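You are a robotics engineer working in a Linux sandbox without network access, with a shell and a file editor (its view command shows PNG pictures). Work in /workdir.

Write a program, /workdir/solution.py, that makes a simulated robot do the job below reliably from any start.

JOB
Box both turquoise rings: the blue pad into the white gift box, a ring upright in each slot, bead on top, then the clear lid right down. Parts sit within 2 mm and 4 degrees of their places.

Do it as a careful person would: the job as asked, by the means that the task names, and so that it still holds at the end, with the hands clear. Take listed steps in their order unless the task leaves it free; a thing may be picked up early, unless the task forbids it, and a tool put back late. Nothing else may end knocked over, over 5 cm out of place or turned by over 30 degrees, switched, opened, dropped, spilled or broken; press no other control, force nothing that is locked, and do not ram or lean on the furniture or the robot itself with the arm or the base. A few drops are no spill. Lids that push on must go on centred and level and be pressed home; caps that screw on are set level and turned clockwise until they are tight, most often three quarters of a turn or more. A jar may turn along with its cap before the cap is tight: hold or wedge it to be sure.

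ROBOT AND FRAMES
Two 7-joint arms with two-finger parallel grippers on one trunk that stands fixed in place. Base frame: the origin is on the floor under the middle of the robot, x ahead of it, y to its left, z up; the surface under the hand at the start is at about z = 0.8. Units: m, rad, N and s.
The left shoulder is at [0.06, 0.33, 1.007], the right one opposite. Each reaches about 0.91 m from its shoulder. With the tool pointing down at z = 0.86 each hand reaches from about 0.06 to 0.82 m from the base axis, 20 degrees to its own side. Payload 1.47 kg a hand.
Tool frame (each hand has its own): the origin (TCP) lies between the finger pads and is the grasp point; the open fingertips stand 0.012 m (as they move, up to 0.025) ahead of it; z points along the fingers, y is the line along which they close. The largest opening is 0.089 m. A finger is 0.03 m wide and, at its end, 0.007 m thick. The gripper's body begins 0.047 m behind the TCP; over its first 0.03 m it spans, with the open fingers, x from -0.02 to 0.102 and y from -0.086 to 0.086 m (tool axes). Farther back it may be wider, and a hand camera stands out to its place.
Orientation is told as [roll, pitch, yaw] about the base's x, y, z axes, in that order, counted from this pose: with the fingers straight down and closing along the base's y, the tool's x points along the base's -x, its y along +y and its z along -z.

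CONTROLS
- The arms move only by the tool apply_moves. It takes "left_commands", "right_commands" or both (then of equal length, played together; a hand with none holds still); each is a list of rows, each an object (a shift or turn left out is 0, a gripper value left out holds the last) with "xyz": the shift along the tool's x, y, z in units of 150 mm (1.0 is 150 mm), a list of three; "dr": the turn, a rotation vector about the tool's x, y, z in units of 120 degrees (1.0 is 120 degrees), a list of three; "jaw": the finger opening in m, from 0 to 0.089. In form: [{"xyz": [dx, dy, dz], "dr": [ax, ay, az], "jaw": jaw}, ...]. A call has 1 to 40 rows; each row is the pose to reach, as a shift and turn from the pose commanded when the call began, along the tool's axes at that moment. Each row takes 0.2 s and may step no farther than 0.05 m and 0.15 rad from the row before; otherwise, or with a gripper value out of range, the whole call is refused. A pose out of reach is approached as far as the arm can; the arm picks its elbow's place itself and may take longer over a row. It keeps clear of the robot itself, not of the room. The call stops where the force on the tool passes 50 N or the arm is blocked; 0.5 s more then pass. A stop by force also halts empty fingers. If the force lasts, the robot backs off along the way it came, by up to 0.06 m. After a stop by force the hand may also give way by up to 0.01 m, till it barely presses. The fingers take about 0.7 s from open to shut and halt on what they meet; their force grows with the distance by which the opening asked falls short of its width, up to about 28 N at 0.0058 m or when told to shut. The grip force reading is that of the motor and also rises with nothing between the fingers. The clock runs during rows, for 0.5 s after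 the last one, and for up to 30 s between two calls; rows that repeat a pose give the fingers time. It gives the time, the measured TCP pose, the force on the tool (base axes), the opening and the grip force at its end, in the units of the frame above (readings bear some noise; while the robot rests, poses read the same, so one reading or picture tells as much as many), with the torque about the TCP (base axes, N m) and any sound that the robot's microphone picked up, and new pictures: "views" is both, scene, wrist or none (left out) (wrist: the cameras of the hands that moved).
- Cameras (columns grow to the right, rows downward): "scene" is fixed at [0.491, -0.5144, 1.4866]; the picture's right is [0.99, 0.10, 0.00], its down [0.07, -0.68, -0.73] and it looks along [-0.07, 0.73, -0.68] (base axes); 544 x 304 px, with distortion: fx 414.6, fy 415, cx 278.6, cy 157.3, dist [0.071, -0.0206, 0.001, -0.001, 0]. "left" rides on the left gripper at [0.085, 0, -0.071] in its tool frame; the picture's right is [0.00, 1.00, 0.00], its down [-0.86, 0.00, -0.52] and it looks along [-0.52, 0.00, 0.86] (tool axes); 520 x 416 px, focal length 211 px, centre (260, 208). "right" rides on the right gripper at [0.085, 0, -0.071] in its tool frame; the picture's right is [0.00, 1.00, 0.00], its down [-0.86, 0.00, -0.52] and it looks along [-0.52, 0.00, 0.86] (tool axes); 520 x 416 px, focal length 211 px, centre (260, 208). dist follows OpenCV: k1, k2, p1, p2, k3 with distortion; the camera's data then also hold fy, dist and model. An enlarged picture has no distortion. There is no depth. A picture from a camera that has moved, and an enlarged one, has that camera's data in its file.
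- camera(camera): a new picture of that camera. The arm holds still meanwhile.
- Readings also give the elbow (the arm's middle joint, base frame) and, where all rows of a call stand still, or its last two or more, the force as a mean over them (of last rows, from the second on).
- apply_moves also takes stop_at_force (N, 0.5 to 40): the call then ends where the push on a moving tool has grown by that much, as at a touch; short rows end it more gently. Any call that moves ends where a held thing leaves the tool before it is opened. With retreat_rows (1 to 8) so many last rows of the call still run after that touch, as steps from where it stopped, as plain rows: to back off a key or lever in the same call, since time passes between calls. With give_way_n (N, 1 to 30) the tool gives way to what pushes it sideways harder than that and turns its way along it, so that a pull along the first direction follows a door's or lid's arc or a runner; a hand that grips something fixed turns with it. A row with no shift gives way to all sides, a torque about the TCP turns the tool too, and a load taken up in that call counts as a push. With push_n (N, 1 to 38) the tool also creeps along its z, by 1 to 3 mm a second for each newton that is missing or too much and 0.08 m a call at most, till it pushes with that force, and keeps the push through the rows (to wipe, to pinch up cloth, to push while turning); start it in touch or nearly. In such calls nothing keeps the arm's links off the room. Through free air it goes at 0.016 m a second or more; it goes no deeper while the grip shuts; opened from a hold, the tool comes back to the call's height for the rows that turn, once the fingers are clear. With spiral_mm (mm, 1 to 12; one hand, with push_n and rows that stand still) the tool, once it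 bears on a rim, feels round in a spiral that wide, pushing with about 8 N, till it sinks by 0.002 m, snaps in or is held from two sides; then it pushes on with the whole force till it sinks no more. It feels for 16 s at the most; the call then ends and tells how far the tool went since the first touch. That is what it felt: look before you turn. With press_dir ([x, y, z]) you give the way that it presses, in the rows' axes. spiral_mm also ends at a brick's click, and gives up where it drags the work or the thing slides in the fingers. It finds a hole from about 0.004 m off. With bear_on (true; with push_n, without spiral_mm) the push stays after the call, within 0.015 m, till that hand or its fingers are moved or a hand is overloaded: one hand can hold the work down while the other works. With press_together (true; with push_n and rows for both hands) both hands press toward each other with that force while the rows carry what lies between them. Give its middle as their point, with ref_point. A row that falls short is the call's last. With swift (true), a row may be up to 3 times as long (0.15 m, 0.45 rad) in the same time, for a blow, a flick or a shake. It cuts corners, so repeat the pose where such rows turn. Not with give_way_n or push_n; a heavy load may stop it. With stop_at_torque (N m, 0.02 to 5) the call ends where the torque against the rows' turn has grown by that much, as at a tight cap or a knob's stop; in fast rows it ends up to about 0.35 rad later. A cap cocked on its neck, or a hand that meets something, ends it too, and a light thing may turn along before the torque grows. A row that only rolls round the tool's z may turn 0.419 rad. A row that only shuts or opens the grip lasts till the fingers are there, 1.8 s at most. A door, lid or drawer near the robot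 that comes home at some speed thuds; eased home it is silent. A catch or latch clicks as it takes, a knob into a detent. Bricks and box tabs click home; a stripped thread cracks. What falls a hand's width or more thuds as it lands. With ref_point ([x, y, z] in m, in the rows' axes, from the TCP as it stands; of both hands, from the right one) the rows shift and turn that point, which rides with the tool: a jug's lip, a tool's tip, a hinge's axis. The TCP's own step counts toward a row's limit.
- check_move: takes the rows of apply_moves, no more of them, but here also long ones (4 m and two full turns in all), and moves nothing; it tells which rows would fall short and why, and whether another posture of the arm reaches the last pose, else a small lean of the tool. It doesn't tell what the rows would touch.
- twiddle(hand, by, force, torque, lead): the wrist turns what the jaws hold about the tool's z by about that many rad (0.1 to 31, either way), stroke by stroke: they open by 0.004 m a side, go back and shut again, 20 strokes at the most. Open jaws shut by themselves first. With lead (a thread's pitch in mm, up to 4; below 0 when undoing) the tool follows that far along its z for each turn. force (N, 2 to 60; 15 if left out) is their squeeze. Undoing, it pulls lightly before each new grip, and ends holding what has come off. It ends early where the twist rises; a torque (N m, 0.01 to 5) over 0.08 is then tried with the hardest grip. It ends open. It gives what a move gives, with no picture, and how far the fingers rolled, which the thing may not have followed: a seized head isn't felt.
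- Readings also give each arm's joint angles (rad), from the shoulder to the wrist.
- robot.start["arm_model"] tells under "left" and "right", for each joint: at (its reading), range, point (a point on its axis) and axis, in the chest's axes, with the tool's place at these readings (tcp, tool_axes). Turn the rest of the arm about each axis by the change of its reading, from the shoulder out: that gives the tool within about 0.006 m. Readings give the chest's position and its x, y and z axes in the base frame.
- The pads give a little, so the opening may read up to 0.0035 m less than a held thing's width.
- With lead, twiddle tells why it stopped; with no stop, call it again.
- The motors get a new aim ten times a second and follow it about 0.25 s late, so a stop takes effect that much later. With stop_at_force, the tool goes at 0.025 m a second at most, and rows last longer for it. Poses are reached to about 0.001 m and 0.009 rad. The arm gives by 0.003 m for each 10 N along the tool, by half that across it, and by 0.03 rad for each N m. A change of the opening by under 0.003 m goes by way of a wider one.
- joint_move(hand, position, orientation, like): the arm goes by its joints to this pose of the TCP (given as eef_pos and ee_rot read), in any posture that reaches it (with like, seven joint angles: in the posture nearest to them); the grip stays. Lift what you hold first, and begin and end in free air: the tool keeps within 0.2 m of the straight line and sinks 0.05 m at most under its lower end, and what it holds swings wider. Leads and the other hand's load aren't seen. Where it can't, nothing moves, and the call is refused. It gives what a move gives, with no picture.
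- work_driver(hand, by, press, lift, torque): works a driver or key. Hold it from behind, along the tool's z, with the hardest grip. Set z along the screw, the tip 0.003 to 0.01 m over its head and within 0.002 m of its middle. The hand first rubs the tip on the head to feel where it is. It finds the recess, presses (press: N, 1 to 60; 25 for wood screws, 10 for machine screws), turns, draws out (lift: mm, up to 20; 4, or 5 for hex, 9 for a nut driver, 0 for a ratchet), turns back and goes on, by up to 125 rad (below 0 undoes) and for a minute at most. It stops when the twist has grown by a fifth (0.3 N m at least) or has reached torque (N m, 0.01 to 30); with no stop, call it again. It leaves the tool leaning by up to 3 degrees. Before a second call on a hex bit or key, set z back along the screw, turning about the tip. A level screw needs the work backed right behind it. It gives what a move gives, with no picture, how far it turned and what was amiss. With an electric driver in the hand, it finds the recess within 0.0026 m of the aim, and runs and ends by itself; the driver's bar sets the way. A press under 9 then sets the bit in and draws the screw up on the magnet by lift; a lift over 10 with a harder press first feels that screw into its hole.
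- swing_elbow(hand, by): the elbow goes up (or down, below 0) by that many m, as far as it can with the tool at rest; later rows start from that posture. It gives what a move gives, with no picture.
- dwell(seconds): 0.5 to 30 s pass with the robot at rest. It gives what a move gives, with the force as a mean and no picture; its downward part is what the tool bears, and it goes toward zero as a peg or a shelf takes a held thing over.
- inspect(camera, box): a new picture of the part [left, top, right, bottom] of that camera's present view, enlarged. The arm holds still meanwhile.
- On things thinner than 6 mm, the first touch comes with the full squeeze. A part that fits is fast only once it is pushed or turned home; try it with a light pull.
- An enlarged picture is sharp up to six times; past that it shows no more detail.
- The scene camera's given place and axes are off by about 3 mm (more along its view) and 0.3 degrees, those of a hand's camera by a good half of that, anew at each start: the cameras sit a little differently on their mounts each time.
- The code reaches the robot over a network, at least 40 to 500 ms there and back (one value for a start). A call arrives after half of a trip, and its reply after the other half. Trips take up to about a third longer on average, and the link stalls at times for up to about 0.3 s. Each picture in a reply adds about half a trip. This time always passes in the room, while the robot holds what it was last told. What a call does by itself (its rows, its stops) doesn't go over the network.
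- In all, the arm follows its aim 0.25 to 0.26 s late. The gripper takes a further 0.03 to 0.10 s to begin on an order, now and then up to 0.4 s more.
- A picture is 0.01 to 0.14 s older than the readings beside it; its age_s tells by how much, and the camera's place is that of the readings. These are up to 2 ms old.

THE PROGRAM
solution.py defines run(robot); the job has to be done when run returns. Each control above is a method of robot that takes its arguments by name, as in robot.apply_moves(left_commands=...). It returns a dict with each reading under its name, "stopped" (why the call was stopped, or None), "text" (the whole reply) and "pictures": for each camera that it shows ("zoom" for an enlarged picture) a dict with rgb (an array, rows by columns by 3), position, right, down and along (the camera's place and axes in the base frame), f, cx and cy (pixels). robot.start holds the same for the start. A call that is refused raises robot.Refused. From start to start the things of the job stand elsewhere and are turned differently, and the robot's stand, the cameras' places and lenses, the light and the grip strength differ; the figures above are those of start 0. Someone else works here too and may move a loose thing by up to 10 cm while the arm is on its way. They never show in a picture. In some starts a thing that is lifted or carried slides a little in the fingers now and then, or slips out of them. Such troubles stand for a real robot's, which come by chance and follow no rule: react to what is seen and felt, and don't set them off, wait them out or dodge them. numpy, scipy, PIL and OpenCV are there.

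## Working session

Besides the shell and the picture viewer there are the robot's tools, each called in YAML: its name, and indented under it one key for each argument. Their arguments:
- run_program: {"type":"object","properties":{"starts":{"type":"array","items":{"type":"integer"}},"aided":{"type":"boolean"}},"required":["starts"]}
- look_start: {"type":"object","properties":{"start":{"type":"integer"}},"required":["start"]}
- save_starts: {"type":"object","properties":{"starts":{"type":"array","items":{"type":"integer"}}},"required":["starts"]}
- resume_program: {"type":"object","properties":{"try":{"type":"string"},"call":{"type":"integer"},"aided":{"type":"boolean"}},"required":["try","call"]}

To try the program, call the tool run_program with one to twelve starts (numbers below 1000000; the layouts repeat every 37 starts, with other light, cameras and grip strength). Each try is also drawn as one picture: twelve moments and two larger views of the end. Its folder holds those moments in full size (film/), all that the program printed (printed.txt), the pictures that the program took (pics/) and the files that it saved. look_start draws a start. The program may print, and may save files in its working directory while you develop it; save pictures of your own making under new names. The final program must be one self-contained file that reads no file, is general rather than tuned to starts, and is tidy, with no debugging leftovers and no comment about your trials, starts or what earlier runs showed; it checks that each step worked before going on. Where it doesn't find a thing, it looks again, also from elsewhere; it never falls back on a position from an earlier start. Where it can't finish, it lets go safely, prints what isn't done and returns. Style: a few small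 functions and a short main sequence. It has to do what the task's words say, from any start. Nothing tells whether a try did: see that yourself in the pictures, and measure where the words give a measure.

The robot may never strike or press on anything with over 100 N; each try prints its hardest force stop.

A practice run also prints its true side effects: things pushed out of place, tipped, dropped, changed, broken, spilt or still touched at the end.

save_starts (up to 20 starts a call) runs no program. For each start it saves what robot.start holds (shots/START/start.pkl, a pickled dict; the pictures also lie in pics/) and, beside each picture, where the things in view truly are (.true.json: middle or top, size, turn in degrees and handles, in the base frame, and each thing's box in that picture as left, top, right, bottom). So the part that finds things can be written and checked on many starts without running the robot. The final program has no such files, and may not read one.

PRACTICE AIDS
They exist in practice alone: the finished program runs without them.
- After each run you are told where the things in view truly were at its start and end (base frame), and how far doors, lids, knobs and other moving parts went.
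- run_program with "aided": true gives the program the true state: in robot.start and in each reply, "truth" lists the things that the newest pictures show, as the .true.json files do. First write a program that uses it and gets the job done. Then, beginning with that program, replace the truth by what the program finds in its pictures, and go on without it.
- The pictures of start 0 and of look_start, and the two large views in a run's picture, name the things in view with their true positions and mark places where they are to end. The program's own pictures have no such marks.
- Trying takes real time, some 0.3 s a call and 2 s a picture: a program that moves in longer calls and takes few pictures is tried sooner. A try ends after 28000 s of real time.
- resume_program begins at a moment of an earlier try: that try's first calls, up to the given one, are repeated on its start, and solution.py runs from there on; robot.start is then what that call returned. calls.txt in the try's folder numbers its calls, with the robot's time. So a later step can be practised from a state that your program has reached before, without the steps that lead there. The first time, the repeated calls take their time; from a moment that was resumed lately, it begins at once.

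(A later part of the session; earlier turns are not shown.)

View /workdir/view/a.png

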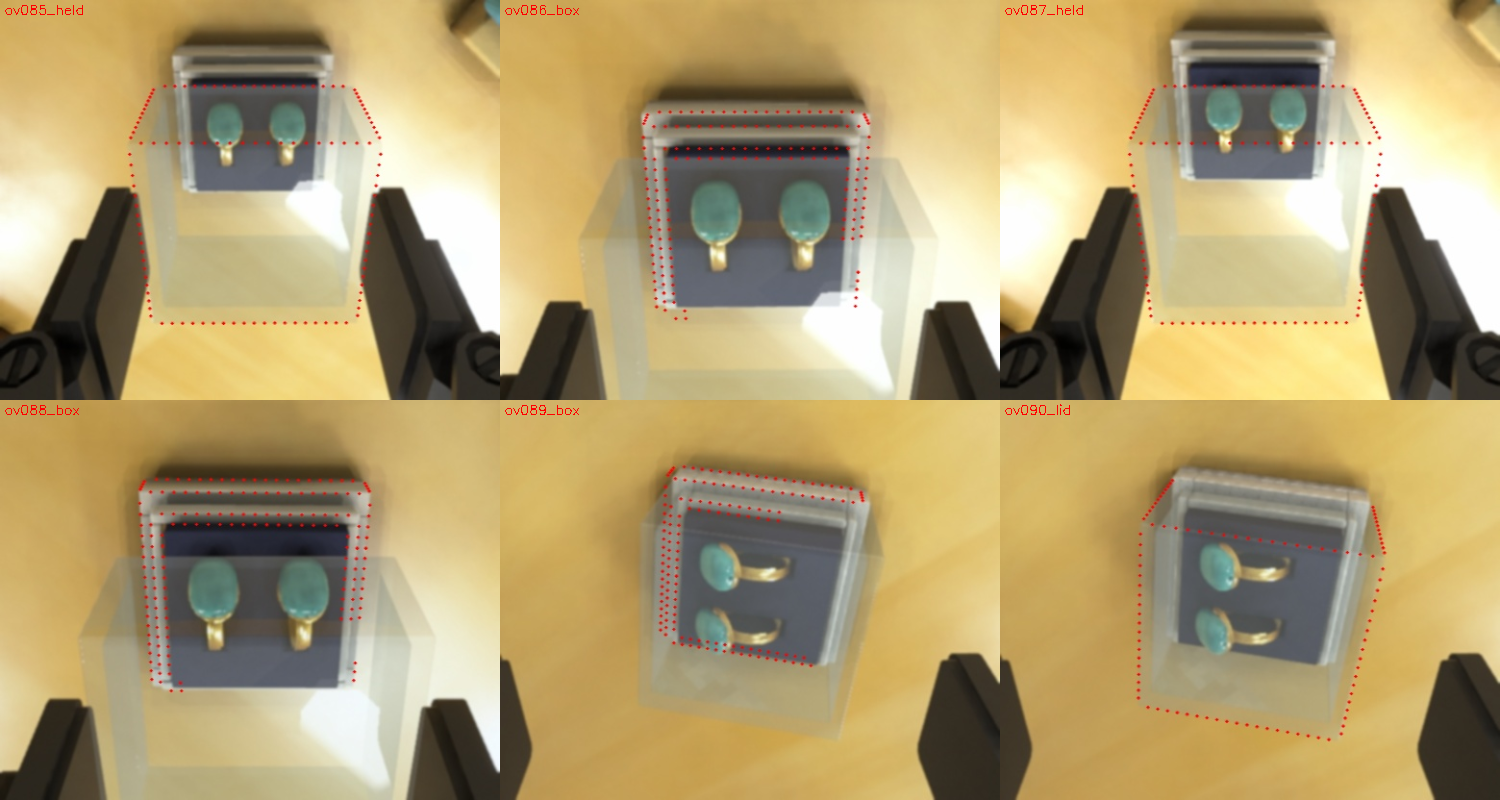

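```bash
cd /workdir && wc -l src/*.py && cat build.sh && cat src/a_geom.py src/b_vision.py
```

```text
  255 src/a_geom.py
  399 src/b_vision.py
  194 src/c_arm.py
  190 src/d_bench.py
  233 src/e_plan.py
  233 src/f_steps.py
 1504 total
#!/bin/sh
cd /workdir
if [ "$1" = final ]; then cat src/*.py > solution.py
elif [ "$1" = sab ]; then (cat src/*.py dev/dbg.py dev/trace.py | sed 's/for _ in range(36):/for _ in range(50):/'; echo "SAB=dict($2); SEED=${3:-0}"; cat dev/sab.py) > solution.py
else cat src/*.py dev/dbg.py dev/trace.py > solution.py; fi
python3 -m py_compile solution.py && wc -l solution.py
"""Box two rings: the pad into the gift box, a ring into each slot, the lid on top.

Lengths are in mm and angles in degrees; a pose is a 4 x 4 matrix in the base frame.
Every part is found by fitting its outline to pictures from the hand cameras.
"""
from collections import Counter, namedtuple
from functools import cache
from heapq import heapify, heappop, heappush
from itertools import product

import cv2
import numpy as np
from numpy.linalg import inv, norm
from scipy.spatial.transform import Rotation

TABLE = 800.0


class Trouble(Exception):
    """A step did not work out; it can be tried again after a new look."""


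# ---------------------------------------------------------------- poses

def shift(x=0.0, y=0.0, z=0.0):
    pose = np.eye(4)
    pose[:3, 3] = x, y, z
    return pose


def turn(x=0.0, y=0.0, z=0.0):
    """The turn by a rotation vector."""
    pose = np.eye(4)
    pose[:3, :3] = Rotation.from_rotvec([x, y, z], degrees=True).as_matrix()
    return pose


def turn_of(pose):
    return Rotation.from_matrix(pose[:3, :3]).as_rotvec(degrees=True)


def moved(pose, points):
    return np.asarray(points, float) @ pose[:3, :3].T + pose[:3, 3]


def unit(vectors):
    return vectors / np.maximum(norm(vectors, axis=-1, keepdims=True), 1e-9)


def heading(pose):
    return np.degrees(np.arctan2(pose[1, 0], pose[0, 0]))


def tilt(pose):
    return np.degrees(np.arccos(np.clip(pose[2, 2], -1, 1)))


def levelled(pose):
    return shift(*pose[:3, 3]) @ turn(z=heading(pose))


def gap(a, b):
    """Distance and angle between two poses."""
    step = inv(a) @ b
    return norm(step[:3, 3]), norm(turn_of(step))


# ---------------------------------------------------------------- shapes

def cuboid(x, y, z):
    """Lowest and highest corner, from three ranges; a number stands for plus and minus."""
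    return np.array([(-r, r) if np.isscalar(r) else sorted(r) for r in (x, y, z)], float).T


def corners(solid):
    return np.array(list(product(*solid.T)))


def walls(inner, outer, top):
    ranges = [(inner, outer), (-inner, -outer)]
    return ([cuboid(r, outer, (0, top)) for r in ranges]
            + [cuboid(outer, r, (0, top)) for r in ranges])


def rectangle(x, y, z, y0=0.0):
    ends = [(x, y0 + y, z), (-x, y0 + y, z), (-x, y0 - y, z), (x, y0 - y, z)]
    return list(zip(ends, ends[1:] + ends[:1]))


def wireframe(x, y, top):
    posts = [((a, b, 0), (a, b, top)) for a in (x, -x) for b in (y, -y)]
    return rectangle(x, y, 0) + rectangle(x, y, top) + posts


def surface(solids, spacing=4.0):
    """Points spread over the faces of solids."""
    points = []
    for solid in solids:
        grid = np.array(list(product(*(np.linspace(low, high, int((high - low) / spacing) + 2)
                                       for low, high in solid.T))))
        points.append(grid[((grid == solid[0]) | (grid == solid[1])).any(1)])
    return np.vstack(points)


def along_lines(lines, spacing):
    """Evenly spaced points on line segments, and the lines' directions there."""
    points, directions = [], []
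    for start, end in np.array(lines, float):
        count = max(2, round(norm(end - start) / spacing))
        points += list(start + np.outer((np.arange(count) + 1) / (count + 1), end - start))
        directions += [unit(end - start)] * count
    return np.array(points), np.array(directions)


def hidden(points, eye, solids):
    """Which points cannot be seen from the eye because a solid is in between."""
    covered = np.zeros(len(points), bool)
    rays = eye - points + 1e-9
    for low, high in solids:
        a, b = (low + 0.2 - points) / rays, (high - 0.2 - points) / rays
        enter, leave = np.minimum(a, b).max(1), np.maximum(a, b).min(1)
        covered |= (enter < leave) & (leave > 0) & (enter < 1)
    return covered


class Block:
    """A part with straight edges; its origin is the middle of its foot.

    It looks the same after a turn by `period`. A part that is carried may also stand `raised`
    above the table, in the box.
    """

    def __init__(self, solids, lines, cue, period, raised=None, clear=False):
        self.solids, self.cue, self.period = solids, cue, period
        self.raised, self.clear = raised, clear
        self.points, self.directions = along_lines(lines, 3.0)
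        self.corners = np.vstack([corners(solid) for solid in solids])
        self.half, self.height = self.corners.max(0)[:2], self.corners[:, 2].max()
        self.middle = np.array([0, 0, self.height / 2])
        self.radius = norm(self.corners - self.middle, axis=1).max()
        self.skin = surface([cuboid(*self.half + 0.3, (0, self.height + 0.3))])
        self.rims = along_lines(wireframe(*self.half, self.height), self.radius / 4)[0] - self.middle
        self.outward = np.sign(self.rims) * np.isclose(abs(self.rims), abs(self.rims).max(0))

    def turned_like(self, pose, other):
        """Of the poses that look like this one, the one turned least from another."""
        alike = [pose @ turn(z=yaw) for yaw in range(0, 360, self.period)]
        return min(alike, key=lambda pose: gap(pose, other)[1])

    def outline(self, eye, view):
        """Edge points and directions seen from the eye, by the colour cue that shows them."""
        seen = ~hidden(self.points, eye, self.solids)
        return [("colour", self.points[seen], self.directions[seen])]


def support(normals, half, power):
    """The points of a rounded cushion at which it has these outward normals."""
    dual = power / (power - 1)
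    size = np.abs(normals * half) + 1e-9
    scale = (size ** dual).sum(-1, keepdims=True) ** (1 / power)
    return half * np.sign(normals) * size ** (dual - 1) / scale


class Ring:
    """The origin is the middle of the band, y goes through the hole, z points at the bead."""

    band_radius, wire = 9.2, 0.95
    bead, bead_half, bead_power = np.array([0, 0, 12.8]), np.array([7.45, 5.5, 2.6]), 2.8
    solids = [cuboid(9.8, 1.5, 9.8), cuboid(7.5, 5.5, (9.8, 16))]
    skin = surface(solids)
    middle, radius, clear = np.array([0, 0, 3.0]), 15.0, False

    def band(self, count):
        """Points on the middle line of the band, its directions and its half section there.

        The band is a coil of wire, three turns wide at the foot and four toward the bead.
        """
        angle = np.linspace(-140, 140, count)
        fourth = np.sign(angle) * (abs(angle) > 85)
        sin, cos = np.sin(np.radians(angle)), np.cos(np.radians(angle))
        line = -np.c_[self.band_radius * sin, self.wire * (fourth / 2 - angle / 360),
                      self.band_radius * cos]
        half = self.wire * np.c_[np.full(count, 0.6), (3 + abs(fourth)) / 2]
        return line, np.c_[-cos, np.zeros(count), sin], half

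    def outline(self, eye, view):
        sight = unit(eye - self.bead)
        first = unit(np.cross(sight, [0.3, 0.5, 0.8]))
        angle = np.linspace(0, 2 * np.pi, 40, endpoint=False)[:, None]
        normals = np.cos(angle) * first + np.sin(angle) * np.cross(sight, first)
        bead = self.bead + support(normals, self.bead_half, self.bead_power)
        line, directions, half = self.band(36)
        across = unit(np.cross(directions, eye - line))
        section = support(np.c_[(across * unit(line)).sum(1), across[:, 1]], half, 3.0)
        edge = section[:, :1] * unit(line) + section[:, 1:] * [0, 1, 0]
        band, directions = np.vstack([line + edge, line - edge]), np.vstack([directions] * 2)
        if abs(sight[1]) < 0.5:    # seen edge-on, the band shows its ends too
            end = unit(np.cross([0, 1, 0], eye)) * (self.band_radius + self.wire / 2)
            ends = [side * end + (0, y, 0) for side in (1, -1) for y in np.linspace(-1, 1, 5)]
            band, directions = np.vstack([band, ends]), np.vstack([directions, [(0, 1, 0)] * 10])
        seen = ~hidden(band, eye, [cuboid(7.8, 5.8, (9.5, 15.5))])
        return [("turquoise", bead, np.cross(sight, normals)),
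                ("colour", band[seen], directions[seen])]


def fingertip(opening):
    """How far the fingertips stand ahead of the TCP; the fingers swing on links."""
    return np.sqrt(55.0 ** 2 - (opening / 2 - 9.0) ** 2) - 29.9


def finger_solids(opening):
    tip, solids = fingertip(opening), []
    for side in (1, -1):
        face = side * opening / 2
        solids += [cuboid(15.5, (face, face + 7 * side), (tip - 40, tip)),
                   cuboid(15.5, (face, face + 14 * side), (tip - 60, tip - 15))]
    return solids


class Fingers:
    """The outline of a hand's own fingers, by which its camera is calibrated."""

    clear = False

    def outline(self, eye, view):
        tip, lines = fingertip(view.opening) - 0.9, []
        for side in (1, -1):
            face, plate, back = side * (view.opening / 2 + np.array([0, 2.5, 6.93]))
            lines += [((15.85, plate, tip - 1.1), (15.85, back, tip - 1.1)),
                      ((15.85, back, tip - 1.1), (15.85, back, tip - 13)),
                      ((-14.45, face, tip - 4), (-14.45, face, tip - 33))]
            if view.opening > 40:
                lines += [((12, face, tip), (-12, face, tip))]
        return [("colour", *along_lines(lines, 1.0))]


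PAD_SLOT, HOLDER_SLOT = 10.45, 20.9    # from the part's middle, along its y
SLOT_DEPTH, BOX_FLOOR, BOX_SHOULDER, BOX_RIM = 11.0, 3.8, 11.8, 18.4


def slot_lines(y, top):
    return rectangle(10.55, 2.45, top, y) + rectangle(10.55, 2.45, top, -y)


PAD = Block([cuboid(22.2, 22.2, (0, 19.4))],
            wireframe(22.2, 22.2, 19.4) + slot_lines(PAD_SLOT, 19.4), "navy", 180, BOX_FLOOR)
HOLDER = Block([cuboid(18.8, 41.6, (0, 17.8))],
               wireframe(18.8, 41.6, 17.8) + slot_lines(HOLDER_SLOT, 17.8), "brown", 180)
BOX = Block([cuboid(28.8, 28.8, (0, BOX_FLOOR))] + walls(22.8, 28.8, BOX_SHOULDER)
            + walls(22.8, 25.4, BOX_RIM),
            wireframe(28.8, 28.8, BOX_SHOULDER) + rectangle(25.4, 25.4, BOX_RIM)
            + rectangle(22.8, 22.8, BOX_RIM), "blue", 90)
LID = Block([cuboid(28.8, 28.8, (0, 34.6))],
            wireframe(28.8, 28.8, 34.6), "haze", 90, BOX_SHOULDER, clear=True)
RING = Ring()


# ---------------------------------------------------------------- pictures and fits

def turquoise(rgb):
    red, green, blue = np.moveaxis(rgb, -1, 0)
    return (np.minimum(green, blue) - red) / (green + 20)


def blue(rgb):
    return np.log((rgb[..., 2] + 10) / (rgb[..., 0] + 10))


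def navy(rgb):
    shade = rgb[..., 1] / np.percentile(rgb[..., 1], 85)
    return np.clip(3 - 5 * shade, 0, 1) * np.clip(blue(rgb) + 0.2, 0, 0.4)


CUES = {
    "colour": lambda rgb: rgb,
    "turquoise": lambda rgb: 200 * np.clip(turquoise(rgb), -0.1, 0.3),
    "blue": blue,
    "navy": navy,
    "haze": lambda rgb: blue(rgb) + 0.1 * np.log(270 - rgb[..., 0]),
    "brown": lambda rgb: np.log((rgb[..., 0] + 10) / (rgb[..., 1] + 10)),
}


def sample(image, pixels):
    """The image's values at sub-pixel places, given as rows x columns x 2."""
    return cv2.remap(image, pixels.astype(np.float32), None, cv2.INTER_LINEAR,
                     borderMode=cv2.BORDER_REPLICATE)


class View:
    """A picture from a hand camera, with the poses of that camera and hand."""

    def __init__(self, picture, camera, tool, opening):
        self.rgb = cv2.GaussianBlur(picture["rgb"].astype(np.float32), (0, 0), 0.9)
        self.camera, self.tool, self.opening = camera, tool, opening
        self.eye, self.focal = camera[:3, 3], picture["f"]
        self.centre = np.array([picture["cx"], picture["cy"]]) - 0.5
        self.covers = [(tool, finger_solids(opening) + [cuboid(22, 50, (-130, -40))])]
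        self.cues = {}

    def cue(self, name):
        if name not in self.cues:
            self.cues[name] = CUES[name](self.rgb)
        return self.cues[name]

    def project(self, points):
        local = (points - self.eye) @ self.camera[:3, :3]
        return local[..., :2] / local[..., 2:] * self.focal + self.centre

    def ray(self, pixel):
        return unit(self.camera[:3, :3] @ np.r_[(pixel - self.centre) / self.focal, 1])

    def at_height(self, pixel, z):
        ray = self.ray(pixel)
        return self.eye + ray * (z - self.eye[2]) / ray[2]

    def scale(self, point):
        """Pixels per mm at a point."""
        return self.focal / ((point - self.eye) @ self.camera[:3, 2])

    def normals(self, points, directions):
        along = unit(self.project(points + 0.1 * directions) - self.project(points))
        return np.stack([-along[..., 1], along[..., 0]], -1)

    def shows(self, points, covers=(), clear=False):
        """Which points lie in the picture with nothing known in front, nor behind a clear part."""
        pixels = self.project(points)
        seen = ((pixels > 3) & (pixels < np.array(self.rgb.shape[1::-1]) - 4)).all(1)
        seen &= (points - self.eye) @ self.camera[:3, 2] > 0
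        points = 2 * points - self.eye if clear else points
        for pose, solids in covers:
            back = inv(pose)
            seen &= ~hidden(moved(back, points), moved(back, self.eye), solids)
        return seen

    def tint(self, shape, covers, width):
        """A block's colour cue, blurred by so many pixels; unknown where others show through."""
        cue = cv2.GaussianBlur(self.cue(shape.cue), (0, 0), 0.5 * width)
        for pose, solids in covers if shape.clear else ():
            points = moved(pose, np.vstack([corners(solid) for solid in solids]))
            if (self.scale(points) > 0).all():
                hull = cv2.convexHull(self.project(points).astype(np.int32))
                cv2.fillConvexPoly(cue, hull, np.nan)
        return cue

    def edges(self, cue, pixels, normals, reach):
        """Offsets along the normals to the best edges within reach, and their strengths."""
        steps = np.arange(-reach - 1, reach + 1.01, 0.5)
        line = pixels[:, None] + steps[:, None] * normals[:, None]
        aside = 2 * normals[:, None, ::-1] * [1, -1]
        profile = sum(np.atleast_3d(sample(self.cue(cue), line + k * aside)) for k in (-1, 0, 1))
        slope, steps = norm(profile[:, 2:] - profile[:, :-2], axis=2) / 3, steps[1:-1]
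        before, at, after = slope[:, :-2], slope[:, 1:-1], slope[:, 2:]
        peaks = at * (at >= before) * (at >= after)
        best = np.argmax(peaks * np.exp(-(steps[1:-1] / reach) ** 2), 1)
        before, at, after, peak = (a[np.arange(len(best)), best]
                                   for a in (before, at, after, peaks))
        fine = 0.25 * (before - after) / np.minimum(before - 2 * at + after, -1e-6)
< truncated lines 373-394 >
...s(cue, pixels, normals, max(2.0, reach * scale))
        by_shift = np.stack([((view.project(points + 0.01 * axis) - pixels) * normals).sum(1)
                             for axis in pose[:3, :3].T], 1) / (0.01 * scale)
        by_turn = np.radians(np.cross(local, by_shift))
        weights = np.clip(strengths / 3 - 0.3, 0, 1)
        glare = (sample(view.rgb, pixels[None])[0].min(1) > 248) & (weights <= 0.2)
        rows.append(np.c_[offsets / scale, weights, glare, by_shift, by_turn])
    return np.vstack(rows or [np.zeros((0, 9))])


def refine(shape, guess, views, spread, covers=(), reaches=(1.5, 1.0, 0.7, 0.5, 0.5)):
    """The pose near a guess that lays the outline on the pictures' edges.

    spread tells how far the guess may be off along and about its own x, y and z.
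    """
    pose, trust = guess, np.diag(0.3 / np.square(spread))
    for reach in np.repeat(reaches, 2):
        rows = np.vstack([edge_errors(shape, pose, view, list(covers), reach) for view in views])
        if len(rows) < 15:
            return Fit(guess, 0.0)
        (errors, weights, glare), slopes = rows[:, :3].T, rows[:, 3:]
        weighted = slopes.T * weights / (1 + (3 * errors / reach) ** 2)
        drift = inv(guess) @ pose
        pull = weighted @ errors - trust @ np.r_[drift[:3, 3], turn_of(drift)]
        step = np.linalg.solve(weighted @ slopes + trust, pull)
        pose = pose @ shift(*step[:3]) @ turn(*step[3:])
    on_edge = (weights > 0.2) & (np.abs(errors) < 0.35)
    return Fit(pose, np.average(on_edge, weights=1 - 0.6 * glare))


def silhouette(shape, pose, view):
    """Points round a block's outer contour in a view, and their directions."""
    points = moved(pose, shape.corners)
    hull = points[cv2.convexHull(view.project(points).astype(np.float32), returnPoints=False)[:, 0]]
    return along_lines(list(zip(hull, np.roll(hull, -1, 0))), 4.0)


def contrast(inside, outside):
    """How surely a colour cue rises across a contour, from -1 to 1."""
    rise = np.nan_to_num(inside - outside)
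    return rise / (np.abs(rise) + 0.08)


def scan(shape, view, guess, radius, covers=(), step=1.0):
    """The level pose near the guess at which a block's contour best shows its colour cue."""
    width = step * view.scale(guess[:3, 3])
    cue = view.tint(shape, covers, width)
    grid = np.arange(-radius, radius + 0.1, step)
    offsets = np.array(list(product(grid, grid, [0.0])))
    fits = [Fit(guess, -1.0)]
    for yaw in np.arange(0, 90 if np.ptp(shape.half) == 0 else 180, 3.0 * step):
        pose = levelled(guess) @ turn(z=yaw)
        points, directions = silhouette(shape, pose, view)
        seen = view.shows(points, view.covers + list(covers))
        if seen.mean() < 0.4:
            continue
        inward = width * view.normals(points[seen], directions[seen])
        pixels = view.project(points[seen] + offsets[:, None])
        scores = contrast(sample(cue, pixels + inward), sample(cue, pixels - inward)).mean(1)
        fits.append(Fit(shift(*offsets[scores.argmax()]) @ pose, scores.max()))
    return best(fits)


def search(shape, view, covers, centre, spread):
    """The likeliest poses of a block in the part of a view round a centre, best first."""
    x, y = np.meshgrid(np.arange(320, 850, 4.0), np.arange(-450, 451, 4.0))
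    grid = np.dstack([x, y, np.full_like(x, TABLE + shape.middle[2])])
    seen = view.shows(grid.reshape(-1, 3), view.covers + covers).reshape(x.shape)
    cue = sample(view.cue(shape.cue), view.project(grid))
    cue = np.where(seen, np.clip(cue - np.median(cue[seen]), 0, 0.4), 0).astype(np.float32)
    bump = cv2.GaussianBlur(cue, (0, 0), 3) - cv2.GaussianBlur(cue, (0, 0), 7)
    peaks = (bump == cv2.dilate(bump, np.ones((9, 9)))) & (bump > 0.01)
    peaks &= norm(grid - centre, axis=2) < spread
    spots = grid[peaks][np.argsort(-bump[peaks])[:20]]
    fits = [scan(shape, view, shift(*spot[:2], TABLE), 18, covers, step=3.0) for spot in spots]
    return [pose for pose, score in sorted(fits, key=lambda fit: -fit.quality) if score > 0.25]


def contour_scores(shape, middles, turns, view, cue, width):
    """How well a block's outer contour shows its colour cue, in each of many poses."""
    sight = (view.eye - middles[:, None]) @ turns - shape.rims
    on_contour = (sight * shape.outward > 0).sum(2) == 1
    sides = [(shape.rims + side * shape.outward) @ turns.transpose(0, 2, 1) + middles[:, None]
             for side in (-width, width)]
    scores = contrast(*(sample(cue, view.project(points)) for points in sides))
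    return np.average(scores, axis=1, weights=on_contour)


def tumbled(shape, guess, views, covers):
    """Likely poses of a block that lies anyhow near a guess: a crowd of poses climbs to them."""
    random, count = np.random.default_rng(0), 12000
    angles = random.uniform((0, -20, 0), (360, 110, 90), (count, 3)).clip(0, (360, 90, 90))
    angles[::2, 2] = 0    # most often it rests on a whole edge
    turns = Rotation.from_euler("ZYZ", angles, degrees=True).as_matrix()
    middles = moved(guess, shape.middle) + random.uniform(-30, 30, (count, 3))
    middles[:, 2] = TABLE - (turns[:, 2] @ shape.rims.T).min(1) + 40 * random.random(count) ** 3

    def scores(middles, turns):
        foot = middles[:, 2] + (turns[:, 2] @ shape.rims.T).min(1) - TABLE
        return -0.05 * abs(foot - foot.clip(-2, 40)) + sum(
            contour_scores(shape, middles, turns, *seen, width) for seen in zip(views, cues))

    for width, count in (4, 240), (3, 120), (2, 60), (1.3, 30), (0.8, 10):
        cues = [view.tint(shape, covers, width * view.scale(guess[:3, 3])) for view in views]
        kept = np.argsort(-scores(middles, turns))[:count]
        for _ in range(8):
            steps = random.normal(0, 0.7 * width, (8 * count, 6))
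            steps[:count] = 0
            middles = np.tile(middles[kept], (8, 1)) + steps[:, :3]
            turns = Rotation.from_rotvec(steps[:, 3:] / 30).as_matrix() @ np.tile(turns[kept], (8, 1, 1))
            kept = scores(middles, turns).reshape(8, -1).argmax(0) * count + np.arange(count)
        middles, turns = middles[kept], turns[kept]
    poses = np.tile(np.eye(4), (count, 1, 1))
    poses[:, :3, :3], poses[:, :3, 3] = turns, middles
    return list(poses @ shift(*-shape.middle))


def stands_out(shape, pose, view, covers):
    """How well a block's colour cue sets it off, over as much of its contour as can show."""
    points, directions = silhouette(shape, pose, view)
    inward = view.scale(pose[:3, 3]) * view.normals(points, directions)
    pixels = view.project(points) + np.array([inward, -inward])
    seen = view.shows(points, view.covers + covers, shape.clear)
    scores = contrast(*sample(view.cue(shape.cue), pixels))[seen]
    return scores.sum() / max(len(scores), 0.3 * len(points))


def refine_block(shape, guess, views, covers):
    """As refine, but a carried block must show its colour; the slots tell how a pad is turned."""
    if not shape.raised:
        return refine(shape, guess, views, (2, 2, 0.1, 0.1, 0.1, 3), covers)
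    fit = refine(shape, guess, views, (2, 2, 2, 2, 2, 3), covers)
    if shape is PAD:
        across = refine(shape, fit.pose @ turn(z=90), views, (2, 2, 2, 2, 2, 3), covers)
        fit = across if across.quality > fit.quality + 0.04 else fit
    colour = np.mean([stands_out(shape, fit.pose, view, covers) for view in views])
    return Fit(fit.pose, fit.quality * np.clip(colour / 0.4, 0, 1))


def top_haze(pose, views, covers):
    """How hazy the lid's top looks in this pose, where it is not in line with its open side."""
    top = moved(pose, surface([cuboid(24, 24, (LID.height, LID.height))]))
    covers = covers + [(pose, [cuboid(*LID.half, 1)])]
    hazes = np.hstack([sample(view.cue("haze"), view.project(top[None]))[0]
                       [view.shows(top, view.covers + covers, True)] for view in views])
    return np.median(hazes) if len(hazes) else np.nan


def right_way_up(shape, fit, views, covers):
    """A fit or the same upside down: a pad's top shows slots, and a lid's top is the hazier end."""
    flipped = fit.pose @ shift(z=shape.height) @ turn(x=180)
    if shape is LID:
        more = top_haze(flipped, views, covers) - top_haze(fit.pose, views, covers)
        wrong = more > 0 if np.isfinite(more) else tilt(flipped) < tilt(fit.pose)
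        return Fit(flipped, fit.quality) if wrong else fit
    return max(fit, refine_block(shape, flipped, views, covers), key=lambda fit: fit.quality
               + 0.12 * any(moved(inv(fit.pose), view.eye)[2] > PAD.height + 20 for view in views))


def fit_block(shape, guess, views, covers, anyhow=False):
    """A block's pose: standing within 15 mm of a guess, or lying anyhow within twice that."""
    feet = [TABLE + 0.3, TABLE + 0.3 + (shape.raised or 0)]
    if not shape.raised:
        feet, guess = feet[:1], shift(*guess[:2, 3], feet[0]) @ turn(z=heading(guess))
    fit = refine_block(shape, guess, views, covers)
    for foot in feet:
        if fit.quality < 0.9:
            level = scan(shape, views[-1], shift(z=foot - guess[2, 3]) @ guess, 15, covers).pose
            starts = [level] + [shift(*step, 0) @ level for step in product((-1.2, 1.2), repeat=2)]
            fit = best([fit] + [refine_block(shape, start, views, covers) for start in starts])
    if anyhow:
        starts = tumbled(shape, guess, views, covers) if fit.quality < 0.85 else []
        fit = best([fit] + [refine_block(shape, start, views, covers) for start in starts])
        fit = right_way_up(shape, fit, views, covers)
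    return Fit(shape.turned_like(fit.pose, guess), fit.quality)


def beads_in(view, height):
    """The contours of the turquoise patches that have a bead's size at about this height."""
    _, green, blue = np.moveaxis(view.rgb, -1, 0)
    mask = ((turquoise(view.rgb) > 0.1) & (green > 45) & (green > 0.75 * blue)).astype(np.uint8)
    wire = 1 + 2 * int(1.75 * view.focal / (view.eye[2] - height))    # a band may cross the bead
    mask = cv2.morphologyEx(mask, cv2.MORPH_CLOSE, np.ones((wire, wire)))
    contours, _ = cv2.findContours(mask, cv2.RETR_EXTERNAL, cv2.CHAIN_APPROX_NONE)
    hulls = [cv2.convexHull(contour)[:, 0].astype(np.float32) for contour in contours]
    sizes = [(cv2.contourArea(hull) + len(hull)) / view.scale(view.at_height(hull[0], height)) ** 2
             for hull in hulls]
    return [hull for hull, size in zip(hulls, sizes) if 25 < size < 300 and len(hull) > 2]


def middle_of(contour):
    moments = cv2.moments(contour)
    return np.array([moments["m10"], moments["m01"]]) / moments["m00"]


def meeting_point(views, pixels):
    """The point nearest to the rays through these pixels, and its largest miss."""
    sides = [np.eye(3) - np.outer(view.ray(pixel), view.ray(pixel))
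             for view, pixel in zip(views, pixels)]
    point = np.linalg.solve(sum(sides), sum(side @ view.eye for side, view in zip(sides, views)))
    return point, max(norm(side @ (point - view.eye)) for side, view in zip(sides, views))


def ring_turns(slants, step=7.0):
    """Evenly spread orientations of a ring within a range of slants from upright."""
    angles = [(around, slant, spin - around)
              for slant in np.arange(*slants, step)
              for around in np.linspace(0, 360, 1 + int(360 / step * np.sin(np.radians(slant))),
                                        endpoint=False)
              for spin in np.arange(0, 180, step)]
    return Rotation.from_euler("ZYZ", angles, degrees=True).as_matrix()


def ring_scores(view, contour, bead, turns):
    """How well each orientation about the bead explains the band's lines and the bead's shape."""
    scale = view.scale(bead)
    dx, dy = (cv2.Sobel(view.rgb, cv2.CV_32F, *order) / 8 for order in ((1, 0), (0, 1)))
    grain = np.dstack([(dx * dx - dy * dy).sum(2), 2 * (dx * dy).sum(2)])
    grain = grain / (norm(grain, axis=2, keepdims=True) + 25)
    grain = cv2.GaussianBlur(grain, (0, 0), 0.7 * scale)
    cv2.fillConvexPoly(grain, contour.astype(np.int32), (0, 0))
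    line, directions, _ = RING.band(20)
    points = bead + (line - RING.bead) @ turns.transpose(0, 2, 1)
    x, y = np.moveaxis(view.normals(points, directions @ turns.transpose(0, 2, 1)), -1, 0)
    band = (sample(grain, view.project(points)) * np.stack([x * x - y * y, 2 * x * y], -1)).sum(2)
    sight, misfit = unit(bead - view.eye), 0.0
    rim = np.array([view.ray(pixel) for pixel in contour]) * norm(bead - view.eye)
    for angle in np.radians(np.arange(0, 180, 30)):
        across = unit(np.cross(sight, view.camera[:3, :2] @ [np.cos(angle), np.sin(angle)]))
        local = across @ turns
        width = 2 * (support(local, RING.bead_half, RING.bead_power) * local).sum(1)
        misfit = misfit + np.abs(width - np.ptp(rim @ across)) / 6
    return band.mean(1) - 0.12 * misfit


def locate_bead(views, near, taken):
    """The bead nearest to a point, apart from those taken, and its contours in two views."""
    finds = []
    for contours in product(*(beads_in(view, near[2]) for view in views)):
        bead, miss = meeting_point(views, [middle_of(contour) for contour in contours])
        if miss < 2 and TABLE < bead[2] < TABLE + 65 and all(norm(bead - t) > 8 for t in taken):
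            finds.append((bead, contours))
    return min(finds, key=lambda find: norm(find[0] - near), default=(None, None))


def at_rest(fit, views, covers):
    """The ring set exactly as it rests by itself on a level face, if the pictures agree."""
    for up in (0, 0, 1), (0, 0.988, 0.156), (0, -0.988, 0.156), (0, 0, -1):
        swing = np.degrees(np.cross(up, fit.pose[2, :3]))
        if fit.pose[2, :3] @ up > 0 and norm(swing) < 25:
            guess = fit.pose @ shift(*RING.bead) @ turn(*swing) @ shift(*-RING.bead)
            rested = refine(RING, guess, views, (1, 1, 1, *0.05 + 3 * np.round(np.abs(up))), covers)
            if rested.quality > fit.quality - 0.08:
                return rested
    return fit


def fit_ring(views, near, taken, covers):
    """A ring's whole pose from views of it from two sides."""
    bead, contours = locate_bead(views, near, taken)
    if bead is None:
        return Fit(None, 0.0)
    fits = []
    for slants, count in ((0, 106), 5), ((131, 181), 2):
        turns = ring_turns(slants)
        sink = RING.bead[2] * turns[:, 2, 2] + RING.band_radius * norm(turns[:, 2, ::2], axis=1)
        turns = turns[bead[2] - sink > TABLE - 4]
        scores = sum(ring_scores(view, contour, bead, turns) for view, contour in zip(views, contours))
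        for _ in range(count):
            guess = shift(*bead)
            guess[:3, :3] = turns[scores.argmax()]
            fits.append(refine(RING, guess @ shift(*-RING.bead), views, (2, 2, 2, 6, 6, 6), covers))
            alike = (turns[:, :, 2] @ guess[:3, 2] > 0.98) & (abs(turns[:, :, 0] @ guess[:3, 0]) > 0.97)
            scores = np.where(alike, -np.inf, scores)
    return at_rest(best(fits), views, covers)
```

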